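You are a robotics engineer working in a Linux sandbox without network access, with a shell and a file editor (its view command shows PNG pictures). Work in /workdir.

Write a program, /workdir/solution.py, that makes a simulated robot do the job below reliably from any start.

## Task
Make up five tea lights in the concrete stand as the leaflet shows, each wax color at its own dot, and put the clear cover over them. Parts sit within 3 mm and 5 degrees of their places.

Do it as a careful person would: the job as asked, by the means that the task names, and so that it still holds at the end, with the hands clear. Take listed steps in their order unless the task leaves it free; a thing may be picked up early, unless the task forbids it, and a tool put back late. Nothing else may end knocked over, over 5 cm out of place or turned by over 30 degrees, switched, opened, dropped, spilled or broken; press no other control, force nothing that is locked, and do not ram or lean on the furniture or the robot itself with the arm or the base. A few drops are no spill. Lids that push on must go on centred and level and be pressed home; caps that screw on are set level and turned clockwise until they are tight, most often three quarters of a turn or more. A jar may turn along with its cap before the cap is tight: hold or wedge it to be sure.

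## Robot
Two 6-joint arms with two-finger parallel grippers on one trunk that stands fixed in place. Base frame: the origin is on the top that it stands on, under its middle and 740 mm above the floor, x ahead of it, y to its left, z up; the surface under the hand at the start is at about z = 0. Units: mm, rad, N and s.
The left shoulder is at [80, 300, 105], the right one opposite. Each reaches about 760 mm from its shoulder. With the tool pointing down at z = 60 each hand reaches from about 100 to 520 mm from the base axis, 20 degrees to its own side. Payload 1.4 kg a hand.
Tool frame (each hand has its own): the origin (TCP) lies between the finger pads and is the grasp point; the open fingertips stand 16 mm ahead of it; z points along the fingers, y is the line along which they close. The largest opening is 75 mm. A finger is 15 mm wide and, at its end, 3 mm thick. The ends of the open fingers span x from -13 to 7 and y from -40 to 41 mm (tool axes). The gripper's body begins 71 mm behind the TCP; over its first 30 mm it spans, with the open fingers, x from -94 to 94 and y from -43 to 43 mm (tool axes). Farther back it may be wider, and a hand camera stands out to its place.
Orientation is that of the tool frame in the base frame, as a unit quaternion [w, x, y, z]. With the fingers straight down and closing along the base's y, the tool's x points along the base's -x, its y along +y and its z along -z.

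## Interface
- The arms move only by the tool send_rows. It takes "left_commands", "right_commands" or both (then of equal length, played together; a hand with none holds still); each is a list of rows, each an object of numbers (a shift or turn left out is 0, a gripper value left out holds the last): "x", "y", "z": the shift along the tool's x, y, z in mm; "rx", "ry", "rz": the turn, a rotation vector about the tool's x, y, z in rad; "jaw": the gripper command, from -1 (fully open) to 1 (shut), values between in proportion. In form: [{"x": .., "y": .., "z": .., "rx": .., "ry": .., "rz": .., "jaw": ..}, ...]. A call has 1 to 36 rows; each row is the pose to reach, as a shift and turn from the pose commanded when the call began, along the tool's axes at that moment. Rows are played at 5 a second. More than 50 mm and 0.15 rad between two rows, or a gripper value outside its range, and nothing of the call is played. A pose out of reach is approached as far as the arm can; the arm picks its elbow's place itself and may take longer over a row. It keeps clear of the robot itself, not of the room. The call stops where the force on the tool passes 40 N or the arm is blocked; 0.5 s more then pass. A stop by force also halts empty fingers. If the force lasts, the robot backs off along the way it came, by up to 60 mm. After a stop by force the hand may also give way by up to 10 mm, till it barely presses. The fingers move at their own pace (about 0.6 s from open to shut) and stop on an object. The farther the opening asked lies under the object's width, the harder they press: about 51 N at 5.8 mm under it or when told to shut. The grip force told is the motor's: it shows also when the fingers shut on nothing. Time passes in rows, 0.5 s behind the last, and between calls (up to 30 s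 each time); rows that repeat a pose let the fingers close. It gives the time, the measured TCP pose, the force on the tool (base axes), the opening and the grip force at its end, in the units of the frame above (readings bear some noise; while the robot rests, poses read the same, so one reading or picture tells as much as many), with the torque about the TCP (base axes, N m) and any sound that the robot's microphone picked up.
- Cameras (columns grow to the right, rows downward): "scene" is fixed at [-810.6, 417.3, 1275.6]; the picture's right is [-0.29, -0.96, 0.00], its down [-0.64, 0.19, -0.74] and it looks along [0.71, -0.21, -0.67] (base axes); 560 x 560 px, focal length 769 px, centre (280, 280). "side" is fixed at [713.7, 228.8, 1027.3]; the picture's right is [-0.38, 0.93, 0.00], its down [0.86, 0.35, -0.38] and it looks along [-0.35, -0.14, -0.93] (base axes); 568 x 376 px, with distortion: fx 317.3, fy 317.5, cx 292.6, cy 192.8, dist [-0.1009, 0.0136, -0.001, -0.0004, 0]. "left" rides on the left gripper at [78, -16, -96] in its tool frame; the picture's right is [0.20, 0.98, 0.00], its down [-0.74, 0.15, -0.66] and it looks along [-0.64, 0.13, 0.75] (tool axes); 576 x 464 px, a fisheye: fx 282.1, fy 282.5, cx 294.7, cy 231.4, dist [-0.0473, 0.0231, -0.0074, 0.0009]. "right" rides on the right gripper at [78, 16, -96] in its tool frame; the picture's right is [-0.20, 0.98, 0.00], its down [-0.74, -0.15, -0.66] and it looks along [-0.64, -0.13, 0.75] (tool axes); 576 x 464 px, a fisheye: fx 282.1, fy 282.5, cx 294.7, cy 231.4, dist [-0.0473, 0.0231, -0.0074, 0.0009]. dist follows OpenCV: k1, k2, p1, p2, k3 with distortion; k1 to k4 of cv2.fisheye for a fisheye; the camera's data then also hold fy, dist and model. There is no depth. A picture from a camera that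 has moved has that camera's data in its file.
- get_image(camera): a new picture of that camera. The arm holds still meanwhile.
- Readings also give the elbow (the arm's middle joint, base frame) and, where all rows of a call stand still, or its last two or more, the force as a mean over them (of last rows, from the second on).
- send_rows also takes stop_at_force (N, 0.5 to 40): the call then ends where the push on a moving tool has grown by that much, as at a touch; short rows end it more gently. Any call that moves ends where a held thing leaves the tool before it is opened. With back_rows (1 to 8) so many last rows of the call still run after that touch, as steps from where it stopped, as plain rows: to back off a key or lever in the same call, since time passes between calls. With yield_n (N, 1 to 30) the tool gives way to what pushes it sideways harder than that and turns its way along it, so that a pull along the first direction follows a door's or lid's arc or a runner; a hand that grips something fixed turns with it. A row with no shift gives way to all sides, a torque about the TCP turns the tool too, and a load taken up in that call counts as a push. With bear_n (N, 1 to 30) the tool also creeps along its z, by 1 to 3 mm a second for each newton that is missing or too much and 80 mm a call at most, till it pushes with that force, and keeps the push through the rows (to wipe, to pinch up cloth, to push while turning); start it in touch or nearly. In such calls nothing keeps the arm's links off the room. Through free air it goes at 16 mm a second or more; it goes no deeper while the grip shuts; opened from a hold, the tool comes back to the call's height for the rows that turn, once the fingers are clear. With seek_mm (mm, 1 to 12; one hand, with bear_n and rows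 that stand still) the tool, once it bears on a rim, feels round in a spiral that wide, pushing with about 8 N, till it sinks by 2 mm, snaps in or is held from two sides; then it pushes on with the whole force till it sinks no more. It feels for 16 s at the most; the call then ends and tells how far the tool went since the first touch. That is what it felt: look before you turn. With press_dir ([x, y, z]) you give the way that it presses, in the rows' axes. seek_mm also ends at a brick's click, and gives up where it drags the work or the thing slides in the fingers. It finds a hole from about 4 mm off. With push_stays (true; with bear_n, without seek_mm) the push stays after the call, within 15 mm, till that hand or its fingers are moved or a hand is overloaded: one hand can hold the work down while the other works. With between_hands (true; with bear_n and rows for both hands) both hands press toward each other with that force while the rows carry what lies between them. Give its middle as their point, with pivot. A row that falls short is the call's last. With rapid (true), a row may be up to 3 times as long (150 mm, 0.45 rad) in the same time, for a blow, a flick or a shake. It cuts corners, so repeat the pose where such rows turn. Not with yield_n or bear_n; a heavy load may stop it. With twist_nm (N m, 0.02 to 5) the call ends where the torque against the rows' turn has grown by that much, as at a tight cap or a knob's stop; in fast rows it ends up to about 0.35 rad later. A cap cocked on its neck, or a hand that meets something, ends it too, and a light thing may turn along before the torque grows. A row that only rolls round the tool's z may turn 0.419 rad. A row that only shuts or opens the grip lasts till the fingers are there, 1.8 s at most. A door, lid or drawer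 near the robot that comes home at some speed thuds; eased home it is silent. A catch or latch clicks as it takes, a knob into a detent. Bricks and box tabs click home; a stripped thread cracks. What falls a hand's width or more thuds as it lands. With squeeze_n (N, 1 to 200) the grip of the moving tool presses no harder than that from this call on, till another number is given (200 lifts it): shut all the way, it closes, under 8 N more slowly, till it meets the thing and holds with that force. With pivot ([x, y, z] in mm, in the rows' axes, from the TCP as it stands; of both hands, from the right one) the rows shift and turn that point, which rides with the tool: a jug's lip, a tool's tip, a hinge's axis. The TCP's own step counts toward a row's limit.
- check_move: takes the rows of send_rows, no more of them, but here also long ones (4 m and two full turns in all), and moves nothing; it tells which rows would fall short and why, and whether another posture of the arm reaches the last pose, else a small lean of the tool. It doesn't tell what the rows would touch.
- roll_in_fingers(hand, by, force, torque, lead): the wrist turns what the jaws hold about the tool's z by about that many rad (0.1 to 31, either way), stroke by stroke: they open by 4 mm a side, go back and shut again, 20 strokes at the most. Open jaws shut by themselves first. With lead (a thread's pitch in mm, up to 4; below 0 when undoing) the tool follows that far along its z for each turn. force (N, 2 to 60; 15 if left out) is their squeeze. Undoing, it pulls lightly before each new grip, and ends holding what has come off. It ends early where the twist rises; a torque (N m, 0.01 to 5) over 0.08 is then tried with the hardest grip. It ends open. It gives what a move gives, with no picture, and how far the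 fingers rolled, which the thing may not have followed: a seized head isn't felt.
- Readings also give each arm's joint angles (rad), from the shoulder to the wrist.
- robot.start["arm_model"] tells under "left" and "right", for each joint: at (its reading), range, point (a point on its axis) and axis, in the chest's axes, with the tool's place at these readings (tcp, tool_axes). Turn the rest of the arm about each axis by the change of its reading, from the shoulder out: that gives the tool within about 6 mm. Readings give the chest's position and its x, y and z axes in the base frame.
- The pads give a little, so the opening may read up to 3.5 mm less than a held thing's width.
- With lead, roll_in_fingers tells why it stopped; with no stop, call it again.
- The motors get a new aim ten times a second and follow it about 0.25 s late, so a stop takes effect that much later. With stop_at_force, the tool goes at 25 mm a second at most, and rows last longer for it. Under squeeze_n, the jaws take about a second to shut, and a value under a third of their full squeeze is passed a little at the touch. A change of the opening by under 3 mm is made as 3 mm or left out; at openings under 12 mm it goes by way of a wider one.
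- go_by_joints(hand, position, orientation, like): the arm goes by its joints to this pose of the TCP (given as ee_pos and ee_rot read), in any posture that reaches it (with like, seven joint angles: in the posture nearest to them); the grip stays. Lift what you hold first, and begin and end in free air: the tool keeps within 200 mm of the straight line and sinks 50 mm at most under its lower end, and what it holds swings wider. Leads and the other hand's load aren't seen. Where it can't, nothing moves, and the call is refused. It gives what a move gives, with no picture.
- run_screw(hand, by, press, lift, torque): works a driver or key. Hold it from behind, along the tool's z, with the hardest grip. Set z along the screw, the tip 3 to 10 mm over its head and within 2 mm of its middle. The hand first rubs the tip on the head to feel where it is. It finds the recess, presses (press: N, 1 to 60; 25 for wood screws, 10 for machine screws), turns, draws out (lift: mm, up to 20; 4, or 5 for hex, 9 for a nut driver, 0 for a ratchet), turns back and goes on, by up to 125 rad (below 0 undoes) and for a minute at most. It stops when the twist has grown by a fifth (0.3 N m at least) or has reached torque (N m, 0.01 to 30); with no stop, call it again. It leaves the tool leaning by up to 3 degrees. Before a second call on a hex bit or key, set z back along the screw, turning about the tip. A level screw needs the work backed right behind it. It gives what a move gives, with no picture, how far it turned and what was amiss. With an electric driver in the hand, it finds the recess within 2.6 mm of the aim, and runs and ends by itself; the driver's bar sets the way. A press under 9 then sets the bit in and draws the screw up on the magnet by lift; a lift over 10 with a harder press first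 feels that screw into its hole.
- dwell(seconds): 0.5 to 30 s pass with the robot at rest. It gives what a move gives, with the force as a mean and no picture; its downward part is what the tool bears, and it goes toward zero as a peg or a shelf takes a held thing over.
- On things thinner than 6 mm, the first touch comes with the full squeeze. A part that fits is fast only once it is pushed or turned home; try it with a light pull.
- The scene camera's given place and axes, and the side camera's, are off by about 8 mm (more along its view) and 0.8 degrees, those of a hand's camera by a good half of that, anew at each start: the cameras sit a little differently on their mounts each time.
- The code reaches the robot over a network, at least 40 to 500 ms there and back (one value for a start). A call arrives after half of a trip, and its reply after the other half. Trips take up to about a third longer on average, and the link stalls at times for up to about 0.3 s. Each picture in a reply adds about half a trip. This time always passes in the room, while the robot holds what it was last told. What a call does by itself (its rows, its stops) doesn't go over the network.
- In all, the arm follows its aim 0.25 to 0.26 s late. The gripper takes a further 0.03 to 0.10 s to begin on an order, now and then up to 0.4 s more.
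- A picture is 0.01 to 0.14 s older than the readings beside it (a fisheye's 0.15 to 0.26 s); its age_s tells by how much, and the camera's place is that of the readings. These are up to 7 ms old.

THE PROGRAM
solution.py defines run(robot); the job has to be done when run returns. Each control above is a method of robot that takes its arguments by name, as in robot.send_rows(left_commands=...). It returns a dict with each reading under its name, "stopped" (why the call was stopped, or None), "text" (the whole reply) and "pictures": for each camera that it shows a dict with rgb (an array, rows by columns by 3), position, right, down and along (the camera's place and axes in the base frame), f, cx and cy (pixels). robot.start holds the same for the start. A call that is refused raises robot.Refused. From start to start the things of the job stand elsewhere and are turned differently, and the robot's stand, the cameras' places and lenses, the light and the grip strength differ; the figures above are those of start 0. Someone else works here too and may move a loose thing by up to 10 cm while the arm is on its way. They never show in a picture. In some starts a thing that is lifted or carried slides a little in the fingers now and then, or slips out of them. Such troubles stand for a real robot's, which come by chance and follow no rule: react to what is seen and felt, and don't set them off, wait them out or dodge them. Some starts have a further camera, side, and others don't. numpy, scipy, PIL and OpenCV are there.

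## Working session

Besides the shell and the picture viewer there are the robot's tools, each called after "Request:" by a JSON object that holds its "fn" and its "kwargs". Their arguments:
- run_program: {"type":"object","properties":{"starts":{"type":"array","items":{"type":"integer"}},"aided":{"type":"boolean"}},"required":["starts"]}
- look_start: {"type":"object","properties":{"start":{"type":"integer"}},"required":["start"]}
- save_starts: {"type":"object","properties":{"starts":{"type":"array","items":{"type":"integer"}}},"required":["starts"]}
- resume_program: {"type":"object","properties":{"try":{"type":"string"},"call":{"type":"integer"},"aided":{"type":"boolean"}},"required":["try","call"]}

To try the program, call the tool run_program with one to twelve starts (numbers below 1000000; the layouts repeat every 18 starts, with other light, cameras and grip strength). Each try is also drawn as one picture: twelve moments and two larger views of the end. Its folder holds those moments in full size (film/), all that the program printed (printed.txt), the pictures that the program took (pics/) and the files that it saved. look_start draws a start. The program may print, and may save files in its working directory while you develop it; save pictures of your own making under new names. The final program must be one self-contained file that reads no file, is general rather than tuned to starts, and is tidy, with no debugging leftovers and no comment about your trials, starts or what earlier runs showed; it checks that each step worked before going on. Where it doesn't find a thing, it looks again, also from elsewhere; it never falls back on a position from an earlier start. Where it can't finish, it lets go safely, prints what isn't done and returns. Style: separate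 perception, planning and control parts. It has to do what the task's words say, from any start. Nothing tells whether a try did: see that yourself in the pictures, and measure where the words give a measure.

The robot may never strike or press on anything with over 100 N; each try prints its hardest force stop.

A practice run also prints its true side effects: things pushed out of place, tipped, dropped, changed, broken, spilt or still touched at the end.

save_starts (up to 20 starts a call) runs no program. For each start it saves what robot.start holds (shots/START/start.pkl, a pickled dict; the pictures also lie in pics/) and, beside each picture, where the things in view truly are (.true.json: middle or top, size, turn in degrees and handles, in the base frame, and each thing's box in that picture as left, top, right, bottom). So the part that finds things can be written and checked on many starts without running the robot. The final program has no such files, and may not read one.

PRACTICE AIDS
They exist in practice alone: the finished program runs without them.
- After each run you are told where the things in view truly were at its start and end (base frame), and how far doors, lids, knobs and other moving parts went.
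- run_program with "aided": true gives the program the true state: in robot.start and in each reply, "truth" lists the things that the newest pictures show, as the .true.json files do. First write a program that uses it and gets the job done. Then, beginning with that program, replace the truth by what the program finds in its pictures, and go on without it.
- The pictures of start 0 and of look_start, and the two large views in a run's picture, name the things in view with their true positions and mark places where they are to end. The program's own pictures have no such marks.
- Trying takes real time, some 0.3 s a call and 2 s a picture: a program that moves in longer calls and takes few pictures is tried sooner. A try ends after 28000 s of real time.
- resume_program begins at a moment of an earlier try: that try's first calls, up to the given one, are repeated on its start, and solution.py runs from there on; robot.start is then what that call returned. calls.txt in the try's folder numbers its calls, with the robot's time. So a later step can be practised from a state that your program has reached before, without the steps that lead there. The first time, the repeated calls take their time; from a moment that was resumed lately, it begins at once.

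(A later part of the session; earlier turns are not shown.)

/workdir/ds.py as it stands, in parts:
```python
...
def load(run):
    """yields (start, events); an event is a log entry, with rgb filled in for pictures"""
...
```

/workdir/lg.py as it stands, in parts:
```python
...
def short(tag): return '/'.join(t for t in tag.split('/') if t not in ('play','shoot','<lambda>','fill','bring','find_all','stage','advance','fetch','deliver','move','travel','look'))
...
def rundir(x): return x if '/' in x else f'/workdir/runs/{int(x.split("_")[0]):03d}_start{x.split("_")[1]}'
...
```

```bash
cd /workdir && cat src/s6_transfers.py; python3 lg.py 20_74 486 560
```

```text
from s6_planning import *  # dev
# ======================================================================================
# Planning, part 2: how to take hold of a part and where to put it
# ======================================================================================

# A cup is pinched by its wall, as it would buckle if it were squeezed across.
WALL = 19.3
OPEN_FOR = {"cup": 17.0, "wick": 20.0, "wax": 50.0, "cover": FULL_OPENING}
RELEASE_TO = {"cup": 13.0, "wick": 13.0, "wax": 43.0, "cover": 72.0}
BITE = {"cup": 9.0, "wick": 7.0, "wax": 7.0, "cover": 20.0}  # how far below a part's top the fingertips go
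DEEP_BITE = {"cup": 11.0, "wick": 11.0, "wax": 12.0}  # the same, where it goes down on the table again
RELEASE_HEIGHT = {"cup": 12.5, "wick": 12.8, "wax": 22.0, "cover": LEDGE}  # of a part's foot, in the stand
AIM_HEIGHT = {"cup": 23.0, "wick": 24.0, "wax": 47.0, "cover": 26.0}  # where it is lined up
CARRY_HEIGHT = {"cup": 42.0, "wick": 42.0, "wax": 54.0, "cover": 52.0}  # where it comes in over the stand
TIPPING_DIP = 9.0  # how far the hand sinks as it tips a cup that is too far for an upright hold
YAWS = np.radians(np.arange(0.0, 360.0, 12.0))
PITCHES = np.radians(np.arange(-15.0, 50.0, 3.0))
NO_WAY = 1000.0


@dataclass
class Transfer:
    """One hand takes a part at `hold`, the TCP's pose from the part's foot."""
    hand: str
    hold: Pose
    cost: float
    spot: np.ndarray = None  # a place on the table, if the part can't go straight into the stand


def holds(kind, hand, bite, yaws=YAWS, along=0.0):
    """TCP poses relative to a part's foot, for each pitch and yaw."""
    pitch, yaw = grid(PITCHES, yaws).reshape(-1, 2).T
    axes = tool_axes(yaw, pitch)
    middle = np.stack([-2.0 + 4.0 * np.clip(pitch / 0.5, -1.0, 1.0), 0.0 * pitch, FINGERTIP - 0.4 + 0.0 * pitch], -1)
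    if kind == "cup":
        middle[:, 1] = -WALL if hand == "left" else WALL
        along = -2.0 * (1.0 - pitch[:, None] / 0.37)
    return Pose((HEIGHT[kind] - bite) * UP + along * heading(yaw) - (axes @ middle[..., None])[..., 0], axes)


def far_holds(toward):
    """TCP poses that reach farthest: one finger over a cup's near rim, the other outside under it."""
    pitch, yaw, roll = grid(np.radians(np.arange(30.0, 67.0, 2.0)), toward + np.linspace(-0.3, 0.3, 7), [-1.0, 1.0]).reshape(-1, 3).T
    axes = tool_axes(yaw, pitch) @ turn(2, roll * np.pi / 2)
    lower_tip = np.stack([-1.5 + 0.0 * roll, -np.sign(axes[:, 2, 1]) * OPEN_FOR["cup"] / 2, FINGERTIP + 0.0 * roll], -1)
    return Pose(7.0 * UP - (WALL + 2.5) * heading(yaw) - (axes @ lower_tip[..., None])[..., 0], axes)


def tipping_pull(hold):
    """The level pull on a cup's rim that tips it till its wall lies between the pads of a far hold."""
    slope = np.arcsin(np.abs(hold.R[..., 2, 1:2]))
    return -HEIGHT["cup"] * np.sin(slope - 0.35) * unit(hold.R[..., 2] * [1.0, 1.0, 0.0])


def turned(hold, yaws):
    return Pose(turn(2, yaws) @ hold.p, turn(2, yaws) @ hold.R)


def backed_off(poses, distance):
    """Poses drawn back, halfway between along the fingers and straight up."""
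    return poses.shifted(distance * unit(UP - poses.R[..., 2]))


def load_spheres(kind, pose):
    """Spheres that cover a part with its foot at `pose` in the tool frame."""
    if kind == "cover":
        centres, radius = grid(np.linspace(-112.0, 112.0, 12), [-15.0, 15.0], [15.0, 28.0]).reshape(-1, 3), 17.0
    elif kind == "wick":
        centres, radius = np.vstack([circle(3.0 * UP, 4.0, BRIGHT, 4).points, 12.0 * UP]), 4.0
    else:
        centres, radius = circle(HEIGHT[kind] / 2 * UP, RADIUS[kind] - 10.0, BRIGHT, 6).points, 12.0
    return pose(centres), np.full(len(centres), radius)


def pose_costs(space, stages, least_gap=1.5):
    """How awkward a move through the stages is, for each entry of the batches."""
    gaps = np.min([space.gaps(poses) for poses in stages], 0)
    q = np.array([space.angles(poses) for poses in stages])
    strain = np.maximum(0.1 - joint_margin(q), 0.0).max(0) * 8.0 + np.maximum(0.7 - q[..., 2], 0.0).max(0) * 3.0
    return np.where(gaps > least_gap, 0.3 * np.maximum(7.0 - gaps, 0.0) + strain + 0.1 * np.abs(q[0, :, 5]), NO_WAY)


def table_costs(scene, hand, thing, place, hold):
    """Costs of having the open fingers round a part that stands at a place on the table."""
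    space = Space(scene, hand, OPEN_FOR[thing.kind], without=[thing], ahead=True)
    return pose_costs(space, [backed_off(hold.shifted(place), distance) for distance in (0.0, 15.0, 32.0)])


def repeat_costs(hand, thing, hold):
    """Costs of holds that are like those that have failed."""
    unlike = [((hold.R - failed.R) ** 2).sum((1, 2)) for name, failed in thing.tried if name == hand]
    return sum(1.0 + 4.0 * np.exp(-2.0 * difference) for difference in unlike)


def take_costs(scene, hand, thing, place, hold):
    """Costs of taking a part from a place on the table. A low camera sees it badly."""
    eye = hold.p + hold.R @ scene.estimate.seat(hand).p
    failures = repeat_costs(hand, thing, hold) if norm(place - thing.place) < 1.0 else 0.0
    return table_costs(scene, hand, thing, place, hold) + 0.4 * np.maximum(52.0 - eye[:, 2], 0.0) + failures


def far_costs(scene, hand, cup, hold):
    """Costs of taking a cup by far holds. The hand ends nearer, and so low that things stand taller beside it."""
    space = Space(scene, hand, OPEN_FOR["cup"], without=[cup], ahead=True)
    space.cylinders[:, 2] += TIPPING_DIP
    crowding = np.minimum(pose_costs(space, [hold.shifted(cup.place + tipping_pull(hold))]), 4.0)
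    return take_costs(scene, hand, cup, cup.place, hold) + crowding + 6.0 * (1.0 + hold.R[:, 2, 2])


def blindness(scene, hand, poses):
    """How little of the stand the hand's camera sees past its fingers and their load, at each TCP pose."""
    marks = scene.one("stand").pose(grid(np.linspace(-120.0, 120.0, 11), [-24.0, 24.0], [HEIGHT["stand"]]).reshape(-1, 3))
    local = scene.estimate.seat(hand).local((marks - poses.p[:, None]) @ poses.R)
    view = scene.busy_view[hand]
    shown = (view.colours(view.camera.pixels(local), view.clear) > 0) * np.minimum(130.0 / norm(local), 1.0) ** 2
    return np.maximum(1.0 - shown.sum(1) / 8.0, 0.0)


def pocket_costs(scene, hand, kind, pocket, hold):
    space = Space(scene, hand, RELEASE_TO[kind], without=scene.stacks[pocket], ahead=True)
    heights = (RELEASE_HEIGHT[kind], AIM_HEIGHT[kind], max(AIM_HEIGHT[kind], 36.0))
    stages = [hold.shifted(scene.pocket(pocket) + height * UP) for height in heights]
    return pose_costs(space, stages) + 3.0 * blindness(scene, hand, stages[1])


def cover_costs(scene, hand, hold):
    space = Space(scene, hand, FULL_OPENING, without=scene.of_kind("cover"), ahead=True)
    return pose_costs(space, [hold.shifted(scene.one("stand").place + height * UP) for height in (LEDGE, CARRY_HEIGHT["cover"] - 4.0)])


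def join(hand, hold, take, put, pitch_cost, spot=None):
    """The cheapest transfer, given the costs of taking and of putting by pitch and yaw."""
    take, put = take.reshape(len(PITCHES), -1), put.reshape(len(PITCHES), -1)
    costs = take.min(1) + put.min(1) + pitch_cost * np.abs(PITCHES + 0.05)
    best = costs.argmin()
    return Transfer(hand, hold[best * take.shape[1] + take[best].argmin()], costs[best], spot)


def cheapest(transfers):
    return min(transfers, key=lambda transfer: transfer.cost)


def free_spots(scene, thing, hands):
    """Free places on the table in easy reach of the hands, well apart, the best first."""
    spots = np.reshape([place for place in scene.bare_places() if norm(place - thing.place) > 40.0], (-1, 3))
    room = np.array([scene.room(spot, thing) for spot in spots])
    stretch = np.max([np.abs(norm(spots - ARM_BASE[hand]) - 350.0) for hand in hands], 0)
    costs = np.maximum(65.0 - room, 0.0) * 4.0 + np.maximum(stretch - 50.0, 0.0) * 1.5 + 0.1 * norm(spots - thing.place)
    chosen = []
    for index in np.argsort(costs):
        if room[index] > RADIUS[thing.kind] + 15.0 and all(norm(spots[index] - spot) > 40.0 for spot in chosen):
            chosen.append(spots[index])
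    return chosen


def plan_transfer(scene, thing, pocket):
    """The best way to bring a round part to a pocket: straight, or first to a spot on the table."""
    kind = thing.kind
    hold, deep = ({hand: holds(kind, hand, bite[kind]) for hand in HANDS} for bite in (BITE, DEEP_BITE))
    puts = {hand: pocket_costs(scene, hand, kind, pocket, hold[hand]) for hand in HANDS}

    def straight(hand, place):
        return join(hand, hold[hand], take_costs(scene, hand, thing, place, hold[hand]), puts[hand], 8.0)

    best = cheapest([straight(hand, thing.place) for hand in HANDS])
    putter = min(HANDS, key=lambda hand: join(hand, hold[hand], 0.0 * puts[hand], puts[hand], 8.0).cost)
    for hand in HANDS if best.cost > 5.0 else ():
        take = take_costs(scene, hand, thing, thing.place, deep[hand])
        far = far_holds(bearing(hand, thing.place)[0])
        stretch = far_costs(scene, hand, thing, far) if kind == "cup" else [NO_WAY]
        for spot in free_spots(scene, thing, {hand, putter})[:4] if min(*take, *stretch) < NO_WAY else []:
            first = cheapest([join(hand, deep[hand], take, table_costs(scene, hand, thing, spot, deep[hand]), 1.0, spot),
                              Transfer(hand, far[np.argmin(stretch)], np.min(stretch) + 2.0, spot)])
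            first.cost += 2.5 + straight(putter, spot).cost
            best = cheapest([best, first])
    return best if best.cost < NO_WAY else None


def plan_cover(scene, cover):
    """The best way to bring the cover over the stand, held as near its middle as can be."""
    ends, transfers = np.array([0.0, np.pi]), []
    for hand, along in itertools.product(HANDS, (0.0, -12.0, 12.0, -25.0, 25.0, -45.0, 45.0)):
        space = Space(scene, hand, FULL_OPENING, without=[cover], ahead=True)
        hold, fitted = (holds("cover", hand, BITE["cover"], thing.pose.yaw + ends, along) for thing in (cover, scene.one("stand")))
        take = pose_costs(space, [hold.shifted(cover.place + rise * UP) for rise in (0.0, 8.0)])
        transfers.append(join(hand, hold, take + repeat_costs(hand, cover, hold) + 0.06 * abs(along), cover_costs(scene, hand, fitted), 3.0))
    best = cheapest(transfers)
    return best if best.cost < NO_WAY else None


def plan_put(scene, hand, hold, pocket):
    """The best yaw for the carried part in its pocket, or for the cover on the stand; None if there is none."""
    if pocket == ON_TOP:
        yaws = scene.one("stand").pose.yaw + np.array([0.0, np.pi])
        costs = cover_costs(scene, hand, turned(hold, yaws))
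    else:
        yaws, costs = YAWS, pocket_costs(scene, hand, scene.carried.kind, pocket, turned(hold, YAWS))
    return yaws[costs.argmin()] if costs.min() < NO_WAY else None


def plan_set_down(scene, hand, hold, spot=None):
    """A pose on the table for the carried part: at a spot, else at another free one or where it came from."""
    thing = scene.carried
    spots = [] if thing.kind == "cover" else [spot] * (spot is not None) + free_spots(scene, thing, [hand])[:12]
    for place in spots:
        costs = table_costs(scene, hand, thing, place, turned(hold, YAWS))
        if costs.min() < NO_WAY and scene.room(place) > RADIUS[thing.kind] + 10.0:
            return on_table(*place[:2], YAWS[costs.argmin()])
    return thing.pose
486 l persist/pick_cover/go 20 [-86.9 105.  -19.5] tcp [426.5  25.3  84.2] p3 op 74.5 g 0.1 F [-2.3, 1.1, -0.7] 
487 l persist/pick_cover/glide 13 [ 2.7  0.3 -1.5] tcp [425.8  25.1  82.2] p3 op 74.5 g 0.1 F [2.5, -2.0, 1.0] 
488    PIC persist/pick_cover
489 l persist/pick_cover/go 6 [ 0.1 88.8 -2.2] tcp [362.5  84.6  82.1] p3 op 74.5 g 0.1 F [2.1, -2.3, 0.4] 
490 l persist/pick_cover/glide 13 [ 3.4 -2.2  0.9] tcp [363.4  85.2  83.4] p3 op 74.5 g 0.1 F [2.0, -1.1, 0.6] 
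491    PIC persist/pick_cover
492 l persist/pick_cover/go 7 [-90.7 -39.1  10.1] tcp [453.1 117.5  70.3] p3 op 74.5 g 0.1 F [-3.1, 0.6, -0.7] 
493 l persist/pick_cover/glide 13 [ 0.3 -0.2  6.2] tcp [453.9 118.7  60.1] p3 op 74.5 g 0.2 F [1.1, 0.4, 0.7] 
494    PIC persist/pick_cover
495 l persist/recover/grip 2 [0. 0. 0.] tcp [453.7 118.8  60. ] p3 op 74.5 g 0.1 F [0.7, 0.3, -0.8] 
496 l persist/recover/withdraw 4 [ 0.5 -0.1 -8.3] tcp [453.5 118.8  66.7] p3 op 74.5 g 0.0 F [-0.2, 0.7, -0.6] 
497 l persist/find/survey/go 11 [ 87.6 -21.2 -65.1] tcp [408.1  47.2 138.7] p15 op 74.5 g 0.0 F [1.0, 0.1, 0.5] 
498    PIC persist/find/survey
499 l persist/find/survey/go 11 [81.  40.3 -9.7] tcp [334.4  99.5 125. ] p6 op 74.5 g 0.1 F [1.5, -0.7, 0.7] 
500    PIC persist/find/survey
501 l persist/find/survey/hand/park/go 22 [384.1   8.8 -86.7] tcp [185.3 455.5 170. ] p7 op 74.5 g 0.1 F [1.9, 0.8, 1.3] 
502 r persist/find/survey/go 20 [-175.   340.1   60.2] tcp [408.   86.4 142.9] p29 op 75.0 g 0.1 F [-3.8, -2.8, -2.7] 
503    PIC persist/find/survey
504 r persist/find/survey/go 12 [-3.1 -1.6 -1.2] tcp [405.6  88.9 137.2] p28 op 75.0 g 0.1 F [2.7, 2.1, 1.4] 
505    PIC persist/find/survey
506 r persist/hand/park/go 27 [ -21.  -328.  -206.7] tcp [ 257.3 -268.9  170.2] p7 op 75.0 g 0.0 F [-0.7, -0.2, -1.0] 
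507 r persist/pick_cover/go 20 [-185.   270.6  115.7] tcp [426.7  20.7  82.2] p33 op 75.0 g 0.0 F [-2.3, -2.3, -0.8] 
508 r persist/pick_cover/glide 13 [ 0.2  0.3 -1.3] tcp [426.5  20.8  81.9] p33 op 75.0 g 0.0 F [1.3, 0.6, 0.1] 
509    PIC persist/pick_cover
510 r persist/pick_cover/go 6 [ 4.3 90.2  2. ] tcp [362.9  80.3  80.6] p33 op 75.0 g 0.1 F [-0.9, -1.4, -0.5] 
511 r persist/pick_cover/glide 13 [ 1.6 -2.4 -0.4] tcp [363.2  80.6  81.1] p33 op 75.0 g 0.1 F [1.6, 1.4, 0.2] 
512    PIC persist/pick_cover
513 r persist/pick_cover/go 7 [-66.2 -41.5  57.7] tcp [450.9 115.2  69.1] p33 op 75.0 g 0.0 F [0.5, 0.4, 0.6] 
514 r persist/pick_cover/glide 13 [ 3.3 -0.3  5. ] tcp [452.6 114.1  62.1] p33 op 75.0 g 0.0 F [0.7, 1.2, 0.1] 
515    PIC persist/pick_cover
516 r persist/recover/grip 2 [0. 0. 0.] tcp [453.1 113.   62.4] p33 op 75.0 g 0.0 F [2.0, 1.2, 0.4] 
517 r persist/find/survey/hand/park/go 23 [ 274.9 -131.5 -319.6] tcp [ 257.8 -269.7  169.2] p7 op 75.0 g 0.0 F [-1.2, -0.2, -1.5] 
518 l persist/find/survey/go 27 [ 174.1 -437.1    5.9] tcp [407.   46.8 142.8] p16 op 74.5 g 0.0 F [6.5, -4.5, 3.2] 
519    PIC persist/find/survey
520 l persist/find/survey/go 11 [80.8 40.3 -9.7] tcp [335.2  98.6 123.9] p6 op 74.5 g 0.0 F [1.3, -0.5, 0.8] 
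521    PIC persist/find/survey
522 l persist/find/survey/hand/park/go 22 [384.1   8.8 -86.7] tcp [185.6 456.4 169.2] p7 op 74.5 g 0.0 F [0.1, -0.2, -1.5] 
523 r persist/find/survey/go 20 [-175.6  338.3   56.9] tcp [407.6  85.4 142.4] p29 op 75.0 g 0.1 F [-3.1, -4.6, -3.2] 
524    PIC persist/find/survey
525 r persist/find/survey/go 12 [-3.1 -1.5 -0.9] tcp [406.2  87.4 136.6] p28 op 75.0 g 0.1 F [8.2, 8.2, 2.9] 
526    PIC persist/find/survey
527 r persist/hand/park/go 27 [ -20.5 -328.  -205.1] tcp [ 257.7 -269.2  169.3] p7 op 75.0 g 0.0 F [0.2, 1.3, -1.6] 
528 l persist/pick_cover/go 29 [ 192.  -465.9   63.8] tcp [427.2  18.6  82.6] p36 op 74.5 g 0.1 F [-2.3, 3.0, -0.6] 
529 l persist/pick_cover/glide 13 [-1.4 -2.1 -1.2] tcp [426.8  17.5  83. ] p36 op 74.5 g 0.1 F [-1.1, 1.3, -1.4] 
530    PIC persist/pick_cover
531 l persist/pick_cover/go 7 [ 2.4 92.2  1.3] tcp [361.1  82.1  79.9] p36 op 74.5 g 0.0 F [1.8, -1.5, 0.5] 
532 l persist/pick_cover/glide 13 [ 0.4 -0.7  1.3] tcp [361.4  81.   81.2] p36 op 74.5 g 0.0 F [1.4, -0.8, 0.5] 
533    PIC persist/pick_cover
534 l persist/pick_cover/go 7 [-62.2 -43.8  61.5] tcp [450.7 112.4  66.6] p36 op 74.5 g 0.1 F [-3.0, 0.9, -0.8] 
535 l persist/pick_cover/glide 13 [3.7 0.2 4.9] tcp [452.2 112.   59.3] p36 op 74.5 g 0.0 F [1.1, -1.0, 1.6] 
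536    PIC persist/pick_cover
537 l persist/recover/grip 2 [0. 0. 0.] tcp [452.1 111.2  58.9] p36 op 74.5 g 0.1 F [0.8, -0.6, 0.0] 
538 l persist/recover/withdraw 4 [-2.1 -0.3 -6.5] tcp [451.  111.9  61.9] p36 op 74.5 g 0.1 F [0.2, -0.6, -0.6] 
539 l persist/find/survey/go 11 [  17.   -15.2 -104.7] tcp [407.2  47.5 142.1] p16 op 74.5 g 0.1 F [2.8, -2.3, 1.7] 
540    PIC persist/find/survey
541 l persist/find/survey/go 11 [81.  39.7 -9.3] tcp [335.  101.3 122.5] p6 op 74.5 g 0.0 F [1.7, -0.7, 0.1] 
542    PIC persist/find/survey
543 l persist/find/survey/hand/park/go 21 [384.1   8.8 -86.6] tcp [185.3 456.9 168.8] p7 op 74.5 g 0.0 F [1.8, 1.1, 1.2] 
544 r persist/find/survey/go 20 [-176.6  338.3   57.5] tcp [408.3  85.3 141. ] p29 op 75.0 g 0.1 F [0.1, 0.3, 1.6] 
545    PIC persist/find/survey
546 r persist/find/survey/go 12 [-3.1 -1.4 -0.9] tcp [405.6  88.4 135.4] p28 op 75.0 g 0.2 F [2.6, 2.2, 1.1] 
547    PIC persist/find/survey
548 r persist/pick_cover/go 14 [-35.1 -79.3  34.2] tcp [423.3  19.5  75.5] p47 op 75.0 g 0.0 F [2.2, 1.1, -0.4] 
549 r persist/pick_cover/glide 13 [2.4 1.1 2.3] tcp [422.9  19.4  75.6] p47 op 75.0 g 0.1 F [1.2, 0.9, 0.1] 
550    PIC persist/pick_cover
551 r persist/pick_cover/go 6 [ 2.8 90.  -0.2] tcp [360.   79.4  76.5] p48 op 75.0 g 0.0 F [0.9, 1.6, 0.9] 
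552 r persist/pick_cover/glide 13 [ 2.2 -2.1  1. ] tcp [359.4  78.8  74.2] p48 op 75.0 g 0.1 F [0.6, 2.3, -1.1] 
553    PIC persist/pick_cover
554 r persist/pick_cover/go 8 [-52.4 -43.8  69.1] tcp [451.2 112.   67.7] p48 op 75.0 g 0.0 F [-0.9, -2.6, 0.4] 
555 r persist/pick_cover/glide 13 [ 4.8 -0.5  4.2] tcp [452.1 110.9  60.2] p48 op 75.0 g 0.0 F [-1.8, -2.0, 0.8] 
556    PIC persist/pick_cover
557 r persist/recover/grip 2 [0. 0. 0.] tcp [452.4 110.9  60.5] p48 op 75.0 g 0.1 F [-2.6, -1.7, -0.3] 
558 r persist/find/survey/hand/park/go 22 [ 180.4 -126.4 -380.9] tcp [ 258.1 -269.1  169.9] p7 op 75.0 g 0.1 F [0.4, 0.0, -0.3] 
559 l persist/find/survey/go 27 [ 174.  -436.9    5.4] tcp [408.1  47.2 142.1] p16 op 74.5 g 0.1 F [-2.3, 2.2, -1.8] 
560    PIC persist/find/survey
```

```bash
cd /workdir && cat src/s6_planning.py src/s3_find.py
```

```text
from s5_sight import *  # dev
# ======================================================================================
# Planning, part 1: clearances, routes and viewpoints
# ======================================================================================

TRAVEL_GAP = 12.0
SELF_GAP = 22.0  # the robot keeps up to this far from itself, and stalls rather than come nearer
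UNREACHABLE = -1000.0


def other(hand):
    return HANDS[1 - HANDS.index(hand)]


def sphere_gaps(centres, radii, others, other_radii):
    """The least gap between each batch entry's spheres and some other spheres."""
    squares = (centres**2).sum(-1)[..., None] + (others**2).sum(-1) - 2.0 * centres @ others.T
    return ((np.sqrt(np.maximum(squares, 0.0)) - other_radii).min(-1) - radii).min(-1)


def fixture_gaps(leaflet, centres, radii):
    """The least gap between each batch entry's spheres and the table, the leaflet, the wall behind it and the mast."""
    beside = leaflet.local(centres)
    wall = LEAFLET[2, 1] + 25.0 - beside[..., 1] - 0.08 * np.abs(beside[..., 0])
    gaps = np.min([centres[..., 2], leaflet_distance(beside) - 5.0, wall], 0) - radii
    return np.minimum(gaps.min(-1), sphere_gaps(centres, radii, *mast_spheres()) - 5.0)


def stance(hand, angle, out, height, pitch=0.0, roll=0.0):
    """A TCP pose by its bearing from the arm's base, its lean outward and its roll."""
    return Pose(ARM_BASE[hand] + out * heading(angle) + height * UP, tool_axes(angle, pitch) @ turn(2, roll))


@cache
def rest_pose(leaflet, hand):
    """A folded posture that leaves the middle of the table to the other arm."""
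    outward = 1.0 if hand == "left" else -1.0
    poses = [stance(hand, outward * angle, 200.0, 170.0, 0.12) for angle in np.arange(0.9, -1.0, -0.05)]
    return max(poses, key=lambda pose: min(fixture_gaps(leaflet, *robot_spheres(hand, inverse(hand, pose), column=False)), 25.0))


class Space:
    """What one arm has to keep clear of, with the opening and the load (spheres) that it has.

    The other arm is taken to be where it is, or at rest if the move is planned `ahead`.
    """

    def __init__(self, scene, hand, opening, load=None, without=(), ahead=False):
        self.scene, self.hand = scene, hand
        self.cylinders, self.boxes = scene.solids(without)
        q = inverse(other(hand), rest_pose(scene.leaflet, other(hand))) if ahead else scene.estimate.joints(other(hand))
        self.other_arm = robot_spheres(other(hand), q)
        self.centres, self.radii = gripper_spheres(hand, opening)
        if load is not None:
            self.centres, self.radii = np.vstack([self.centres, load[0]]), np.r_[self.radii, load[1]]

    def angles(self, poses):
        return self.scene.estimate.angles_for(self.hand, poses)

    def gaps(self, poses):
        """The least room left at each of a batch of TCP poses."""
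        q = self.angles(poses)
        gaps, reached = np.full(len(q), UNREACHABLE), joint_margin(q) > 0.0
        if reached.any():
            gaps[reached] = self._gaps(poses[reached], q[reached])
        return gaps

    def _gaps(self, poses, q):
        arm, arm_radii = arm_spheres(self.hand, q)
        gripper = self.centres @ poses.R.transpose(0, 2, 1) + poses.p[:, None]
        centres, radii = np.concatenate([arm, gripper], 1), np.r_[arm_radii, self.radii]
        gaps = [gripper[..., 2]]
        for x, y, top, radius in self.cylinders:
            gaps.append(box_distance(np.stack([norm(gripper[..., :2] - [x, y]) - radius, gripper[..., 2] - top], -1)))
        for pose, top in self.boxes:
            gaps.append(box_distance(np.abs(pose.local(gripper)) - [*OUTLINE, top]))
        own_arm = (norm(gripper[:, :, None] - arm[:, None, :8]) - arm_radii[:8] - self.radii[:, None]).min((1, 2))
        own_base = np.minimum(sphere_gaps(centres[:, 11:], radii[11:], *column_spheres(self.hand)),
                              sphere_gaps(gripper, self.radii, ARM_BASE[self.hand][None], np.array([62.0])))
        itself = np.minimum(own_arm, own_base - 8.0)
        return np.min([(np.min(gaps, 0) - self.radii).min(1), fixture_gaps(self.scene.leaflet, centres, radii),
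                       np.maximum(itself - SELF_GAP, itself / 3.0), sphere_gaps(centres, radii, *self.other_arm) - SELF_GAP], 0)


def sweep(hand, start, goal, step):
    """Poses that lead from start to goal round the arm's base, each within a row of the last."""
    (turn_from, out_from), (turn_to, out_to) = bearing(hand, start.p), bearing(hand, goal.p)
    axes = turn(2, -turn_from) @ start.R
    spin = to_rotvec(turn(2, -turn_to) @ goal.R @ axes.T)
    roll = inverse(hand, goal)[5] - inverse(hand, start)[5]
    if abs(roll) > 0.8 * np.pi and (spin @ axes[:, 2]) * roll < 0:
        spin -= 2 * np.pi * unit(spin)
    swing = turn_to - turn_from
    length = norm(np.array([swing * max(out_from, out_to), out_to - out_from, goal.p[2] - start.p[2]]))
    count = int(max(length / step, (abs(swing) + norm(spin)) / 0.135)) + 1
    poses = []
    for share in np.arange(1, count + 1) / count:
        angle = turn_from + share * swing
        place = ARM_BASE[hand] + (out_from + share * (out_to - out_from)) * heading(angle)
        height = start.p[2] + share * (goal.p[2] - start.p[2])
        poses.append(Pose(at_height(place, height), turn(2, angle) @ from_rotvec(share * spin) @ axes))
    return poses


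def leant(space, pose):
    """The pose, leant outward as far as the joints need."""
    if joint_margin(space.angles(pose)) > 0.0:
        return pose
    across = heading(bearing(space.hand, pose.p)[0] - np.pi / 2)
    poses = batch([Pose(pose.p, from_rotvec(lean * across) @ pose.R) for lean in np.arange(0.0, 0.8, 0.02)])
    return poses[np.argmax(joint_margin(space.angles(poses)) > 0.005)]


def route(space, start, goal, step=30.0):
    """Poses of a clear way from start to goal, as low and direct as there is one, or None."""
    hand = space.hand

    def stop_over(pose, height, reach):
        angle, out = bearing(hand, pose.p)
        return leant(space, Pose(at_height(ARM_BASE[hand] + min(out, reach) * heading(angle), height), pose.R))

    ends = np.maximum(space.gaps(batch([start, goal])), -60.0)
    if ends[1] < -6.0:
        return None
    top = max(start.p[2], goal.p[2])
    best, best_spare = None, -TRAVEL_GAP / 2
    for rise, reach in [(None, None), *itertools.product((0.0, 20.0, 50.0, 100.0, 170.0), (np.inf, 500.0, 380.0, 260.0))]:
        stops = [] if rise is None else [stop_over(pose, top + rise, reach) for pose in (start, goal)]
        poses = [leant(space, pose) for origin, stop in itertools.pairwise([start, *stops, goal])
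                 if norm(origin.step_to(stop)) > 1e-3 for pose in sweep(hand, origin, stop, step)] or [goal]
        way = batch(poses)
        needed = np.minimum(ends[0] + 0.15 * norm(way.p - start.p), ends[1] + 0.15 * norm(way.p - goal.p))
        spare = (space.gaps(way) - np.minimum(needed - 1.0, TRAVEL_GAP)).min()
        if spare >= 0.0:
            return poses
        if spare > best_spare:
            best, best_spare = poses, spare
    return best


def viewpoints(scene, hands, interest, count):
    """For each hand, poses that show most of the cells of interest, above all those seldom seen."""
    rings = [(170.0, 110.0, -0.25), (230.0, 115.0, -0.12), (340.0, 125.0, 0.1), (430.0, 140.0, 0.27),
             (520.0, 140.0, 0.5), (600.0, 130.0, 0.72)]
    cells, worth = CELLS[interest > 0], interest[interest > 0]
    choices, shown = [], []
    for hand in hands:
        space, camera = Space(scene, hand, FULL_OPENING, ahead=True), scene.estimate.camera(hand)
        poses = batch([leant(space, stance(hand, angle, *ring, roll))
                       for ring in rings for angle in np.arange(-2.1, 2.11, 0.21) for roll in (-1.2, -0.5, 0.0, 0.5, 1.2)])
        for index in np.flatnonzero(space.gaps(poses) > 25.0):
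            eye = poses[index] @ scene.estimate.seat(hand)
            halfway = scene.leaflet.local((cells + eye.p) / 2)
            choices.append((hand, poses[index]))
            shown.append(shows_well(scene.open_view[hand], camera.at(eye), cells) & (leaflet_distance(halfway) > 0.0))
    chosen = {hand: [] for hand in hands}
    shown = np.array(shown, float)
    for _ in range(count if choices else 0):
        best = np.argmax(shown @ worth)
        if shown[best] @ worth > 0.0:
            chosen[choices[best][0]].append(choices[best][1])
            worth = worth * (1.0 - 0.65 * shown[best])
            shown[best] = 0.0
    return {hand: sorted(poses, key=lambda pose: bearing(hand, pose.p)[0]) for hand, poses in chosen.items()}
from s3_edges import *  # dev
# ======================================================================================
# Perception, part 3: where in a picture there may be parts
# ======================================================================================


def hue_of(colours):
    """Hue in degrees and saturation."""
    hsv = cv2.cvtColor(np.asarray(colours, np.float32).reshape(-1, 1, 3), cv2.COLOR_RGB2HSV).reshape(np.shape(colours))
    return hsv[..., 0], hsv[..., 1]


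def colour_votes(view, centre, radius):
    """How much a level ring looks like each wax colour, and whether it plainly has one of them.

    Shade shifts the hues, so it counts little.
    """
    points = circle(centre, radius, BRIGHT, 16).points
    points = points[view.shows(points)]
    if len(points) < 4:
        return np.zeros(len(HUES)), False
    colours = view.colours(view.camera.project(points), view.balanced)
    hue, saturation = hue_of(colours)
    likeness = (saturation[:, None] > 0.17) * np.exp(-(wrap(hue[:, None] - list(HUES.values()), 360.0) / 25.0) ** 2)
    light = np.minimum(colours.max(-1) / (2.0 * view.table_colour.mean()), 1.0)
    return light**2 @ likeness / 16, (likeness > 0.45).mean(0).max() > 0.7


def is_grey(view, points, darkest):
    """Which points look like the table."""
    colours = view.colours(view.camera.project(points), view.balanced) / view.table_colour.mean()
    return (np.ptp(colours, axis=-1) < 0.25 * colours.max(-1)) & (colours.min(-1) > darkest) & (colours.max(-1) < 1.7)


def shows_well(view, camera, points):
    """Where small things would be found, by a camera that has the view's clear parts."""
    local = camera.pose.local(points)
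    near = (norm(local) < 370.0) & (camera.pose.p[2] > 0.48 * norm(local)) & (local[..., 2] > 0.0)
    return near & (view.colours(camera.pixels(local), view.well_clear) > 0)


def overhead(view, height, step, centre=None, half=330.0):
    """A level grid of points, their pixels, and which of them the view shows from well above."""
    eye = view.camera.pose.p
    centre = eye if centre is None else centre
    points = grid(*(np.arange(-half, half, step, dtype=np.float32) + np.float32(middle) for middle in centre[:2]), [height])[:, :, 0]
    local = view.camera.pose.local(points)
    pixels = view.camera.pixels(local)
    steep = eye[2] - height > 0.36 * norm(local)
    return points, pixels, steep & (local[..., 2] > 1.0) & (view.colours(pixels, view.clear) > 0)


def peaks(scores, least, apart):
    return (scores > least) & (scores >= cv2.dilate(scores, np.ones((apart, apart), np.uint8)))


def ring_places(view, kind):
    """Places, the likeliest first, where a cup's shiny rim or a wick's bright disc may be.

    Slopes are complex numbers here; squaring them makes rising and falling edges count alike.
    """
    step, height, power, width = (1.6, HEIGHT["cup"], 2, 2.0) if kind == "cup" else (1.1, 0.6, 1, 1.1)
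    points, pixels, shown = overhead(view, height, step, half=260 * step)
    brightness = cv2.GaussianBlur(view.colours(pixels, view.layers)[..., 0], (0, 0), 0.75)
    slopes = np.dstack(np.gradient(brightness)) @ np.array([1.0, 1.0j], np.complex64)
    slopes = (-slopes * shown / (np.abs(slopes) + 0.4 + 0.02 * brightness)) ** power
    offsets = grid(*[np.arange(-16, 17) * step] * 2) @ [1.0, 1.0j]
    ring = np.exp(-((np.abs(offsets) - RADIUS[kind] - 0.3) / width) ** 2)
    ring = ring / ring.sum() * np.exp(1.0j * power * np.angle(offsets))
    scores = cv2.filter2D(slopes.real, -1, ring.real) + cv2.filter2D(slopes.imag, -1, ring.imag)
    best = peaks(scores, 0.34 if kind == "cup" else 0.3, 11)
    return points[best][np.argsort(-scores[best])] * [1, 1, 0]


def wax_places(view):
    """Places of coloured patches that are about as large as a wax blank."""
    hue, saturation = hue_of(cv2.GaussianBlur(view.balanced, (0, 0), 1.0))
    places = []
    for value in HUES.values():
        mask = (np.abs(wrap(hue - value, 360.0)) < 18.0) & (saturation > 0.2) & (view.layers[..., 1] > 14.0) & (view.clear > 0)
        _, _, stats, centres = cv2.connectedComponentsWithStats(mask.astype(np.uint8))
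        for area, centre in zip(stats[1:, cv2.CC_STAT_AREA], centres[1:]):
            place = view.camera.on_plane(centre, HEIGHT["wax"] / 2)
            distance = norm(place - view.camera.pose.p)
            if distance < 480.0 and 14.0 < np.sqrt(area / np.pi) * distance / view.camera.focal[0] < 26.0:
                places.append(at_height(place, 0.0))
    return places


def stem_contrast(view, pose):
    """How much a wick's stem stands out from what is beside it, or None where the view can't tell."""
    stem = pose(np.outer(np.arange(6.0, 29.0, 1.5), UP))
    pixels = view.camera.project(stem)
    off_disc = norm(view.camera.on_plane(pixels, pose.p[2]) - pose.p) > RADIUS["wick"] + 2.0
    chosen = off_disc & view.shows(stem)
    if chosen.sum() < 4:
        return None
    across = unit(pixels[-1] - pixels[0])[::-1] * [-1.0, 1.0]
    width = 1.5 + 2.0 * view.camera.focal[0] / norm(pose.p - view.camera.pose.p)
    offsets = np.arange(-2.0, 2.1, 0.5)[:, None] + [-width, 0.0, width]
    light = view.colours(pixels[chosen] + offsets[..., None, None] * across, view.layers)[..., 0]
    return np.median(light[:, 1] / np.maximum(light[:, 0], light[:, 2]), 1).max() - 1.0


def best_slab(points, evidence, step):
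    """Pose and score of the stand-sized rectangle that best stands out in a map of evidence."""
    size = evidence.shape[0]
    inner, outer = (tuple(int(2 * (half + rim) / step) // 2 * 2 + 1 for half in OUTLINE[::-1]) for rim in (-2.0, 14.0))
    best = (-np.inf, None)
    for yaw in np.arange(0.0, 180.0, 3.0):
        turned = cv2.getRotationMatrix2D((size / 2, size / 2), -yaw, 1.0)
        image = cv2.warpAffine(evidence.astype(np.float32), turned, (size, size))
        within, around = (cv2.boxFilter(image, -1, box, normalize=False, borderType=cv2.BORDER_CONSTANT) for box in (inner, outer))
        scores = within / np.prod(inner) - (around - within) / (np.prod(outer) - np.prod(inner))
        _, score, _, cell = cv2.minMaxLoc(scores)
        if score > best[0]:
            column, row = cv2.invertAffineTransform(turned) @ [*cell, 1.0]
            best = (score, on_table(*(points[0, 0, :2] + step * np.array([row, column])), np.radians(yaw)))
    return best[::-1]


def stand_place(view):
    """The likeliest pose of the pale stand in a view."""
    points, pixels, shown = overhead(view, HEIGHT["stand"] - 2.0, 3.0, half=420.0)
    pale = view.colours(pixels, view.balanced).max(-1) / view.table_colour.mean()
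    return best_slab(points, shown * np.clip((pale - 1.45) * 3.0, -1.0, 1.0), 3.0)


def cover_place(views, centre, half):
    """The likeliest pose of the cover, by the blue-green tint that it gives the table in several views.

    A place on its footprint has the tint behind it both at the height of its foot and at that of its top.
    """
    total = weight = 0.0
    for view in views:
        smooth, tints = cv2.GaussianBlur(view.raw.astype(np.float32), (0, 0), 1.5), []
        for height in (3.0, HEIGHT["cover"] - 3.0):
            points, pixels, shown = overhead(view, height, 3.0, centre, half)
            colours = view.colours(pixels, smooth) + 4.0
            tint, light = np.log(colours[..., 1:].mean(-1) / colours[..., 0]), colours.mean(-1) / view.table_colour.mean()
            shown &= (light > 0.5) & (light < 1.8) & (np.ptp(colours, axis=-1) < 0.25 * colours.max(-1))
            tints.append(np.where(shown, np.clip((tint - np.median(tint[shown] if shown.any() else 0.0)) / 0.04, -0.5, 1.0), np.inf))
        least = np.minimum(*tints)
        sure = np.where(np.isfinite(np.maximum(*tints)) | (least < 0.3), 1.0, 0.3 * np.isfinite(least))
        nearness = sure * (200.0 / norm(points - view.camera.pose.p)) ** 2
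        total, weight = total + nearness * np.minimum(least, 1.0), weight + nearness
    return best_slab(points, total / (weight + 0.1), 3.0) if views else (None, 0.0)
```

```bash
cd /workdir
python3 lg.py 20_74 -p 488 491 494 509 512 515 && python3 - <<'E'
import sys; sys.path.insert(0,'/workdir')
from lg import *
s,log=load(rundir('20_74'))
for no in (486,488,491,494,507,509,512,515,528,530,533,536,550,553,556,570,573,576):
    e=log[no-1]
    if 'after' not in e: continue
    B=e['after']
    c=[(x.round(2),round(h,1),m) for k,_,x,h,m in B['things'] if k=='cover']
    t=[(np.round(t['centre'],1),t.get('turn')) for t in e['reply'].get('truth',[]) if 'cover' in t['name']]
    print(no,short(e['tag']),c,t)
E
```

```text
486 persist/pick_cover/go [(array([455.18, 120.13,   0.81]), np.float64(65.8), 0)] []
488 persist/pick_cover [(array([455.18, 120.14,   0.81]), np.float64(65.8), 0)] []
491 persist/pick_cover [(array([455.18, 120.13,   0.81]), np.float64(65.8), 0)] []
494 persist/pick_cover [(array([455.18, 120.13,   0.81]), np.float64(65.8), 2)] []
507 persist/pick_cover/go [(array([458.26, 118.59,   0.81]), np.float64(0.9), 0)] []
509 persist/pick_cover [(array([458.27, 118.64,   0.81]), np.float64(0.9), 0)] []
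512 persist/pick_cover [(array([458.24, 118.65,   0.81]), np.float64(0.9), 0)] []
515 persist/pick_cover [(array([458.2 , 118.76,   0.81]), np.float64(0.9), 2)] []
528 persist/pick_cover/go [(array([456.76, 117.79,   0.81]), np.float64(0.9), 1)] []
530 persist/pick_cover [(array([456.78, 117.8 ,   0.81]), np.float64(0.9), 1)] []
533 persist/pick_cover [(array([456.76, 117.81,   0.81]), np.float64(0.9), 1)] []
536 persist/pick_cover [(array([456.76, 117.85,   0.81]), np.float64(0.9), 2)] []
550 persist/pick_cover [(array([458.07, 118.46,   0.81]), np.float64(0.9), 1)] []
553 persist/pick_cover [(array([458.14, 118.33,   0.81]), np.float64(0.9), 1)] []
556 persist/pick_cover [(array([458.07, 118.5 ,   0.81]), np.float64(0.9), 2)] []
570 persist/pick_cover/glide [(array([459.27, 119.53,   0.81]), np.float64(0.9), 0)] []
573 persist/pick_cover/glide [(array([455.97, 118.5 ,   0.81]), np.float64(1.5), 0)] []
576 persist/pick_cover/glide [(array([455.93, 118.52,   0.81]), np.float64(1.5), 0)] []
```

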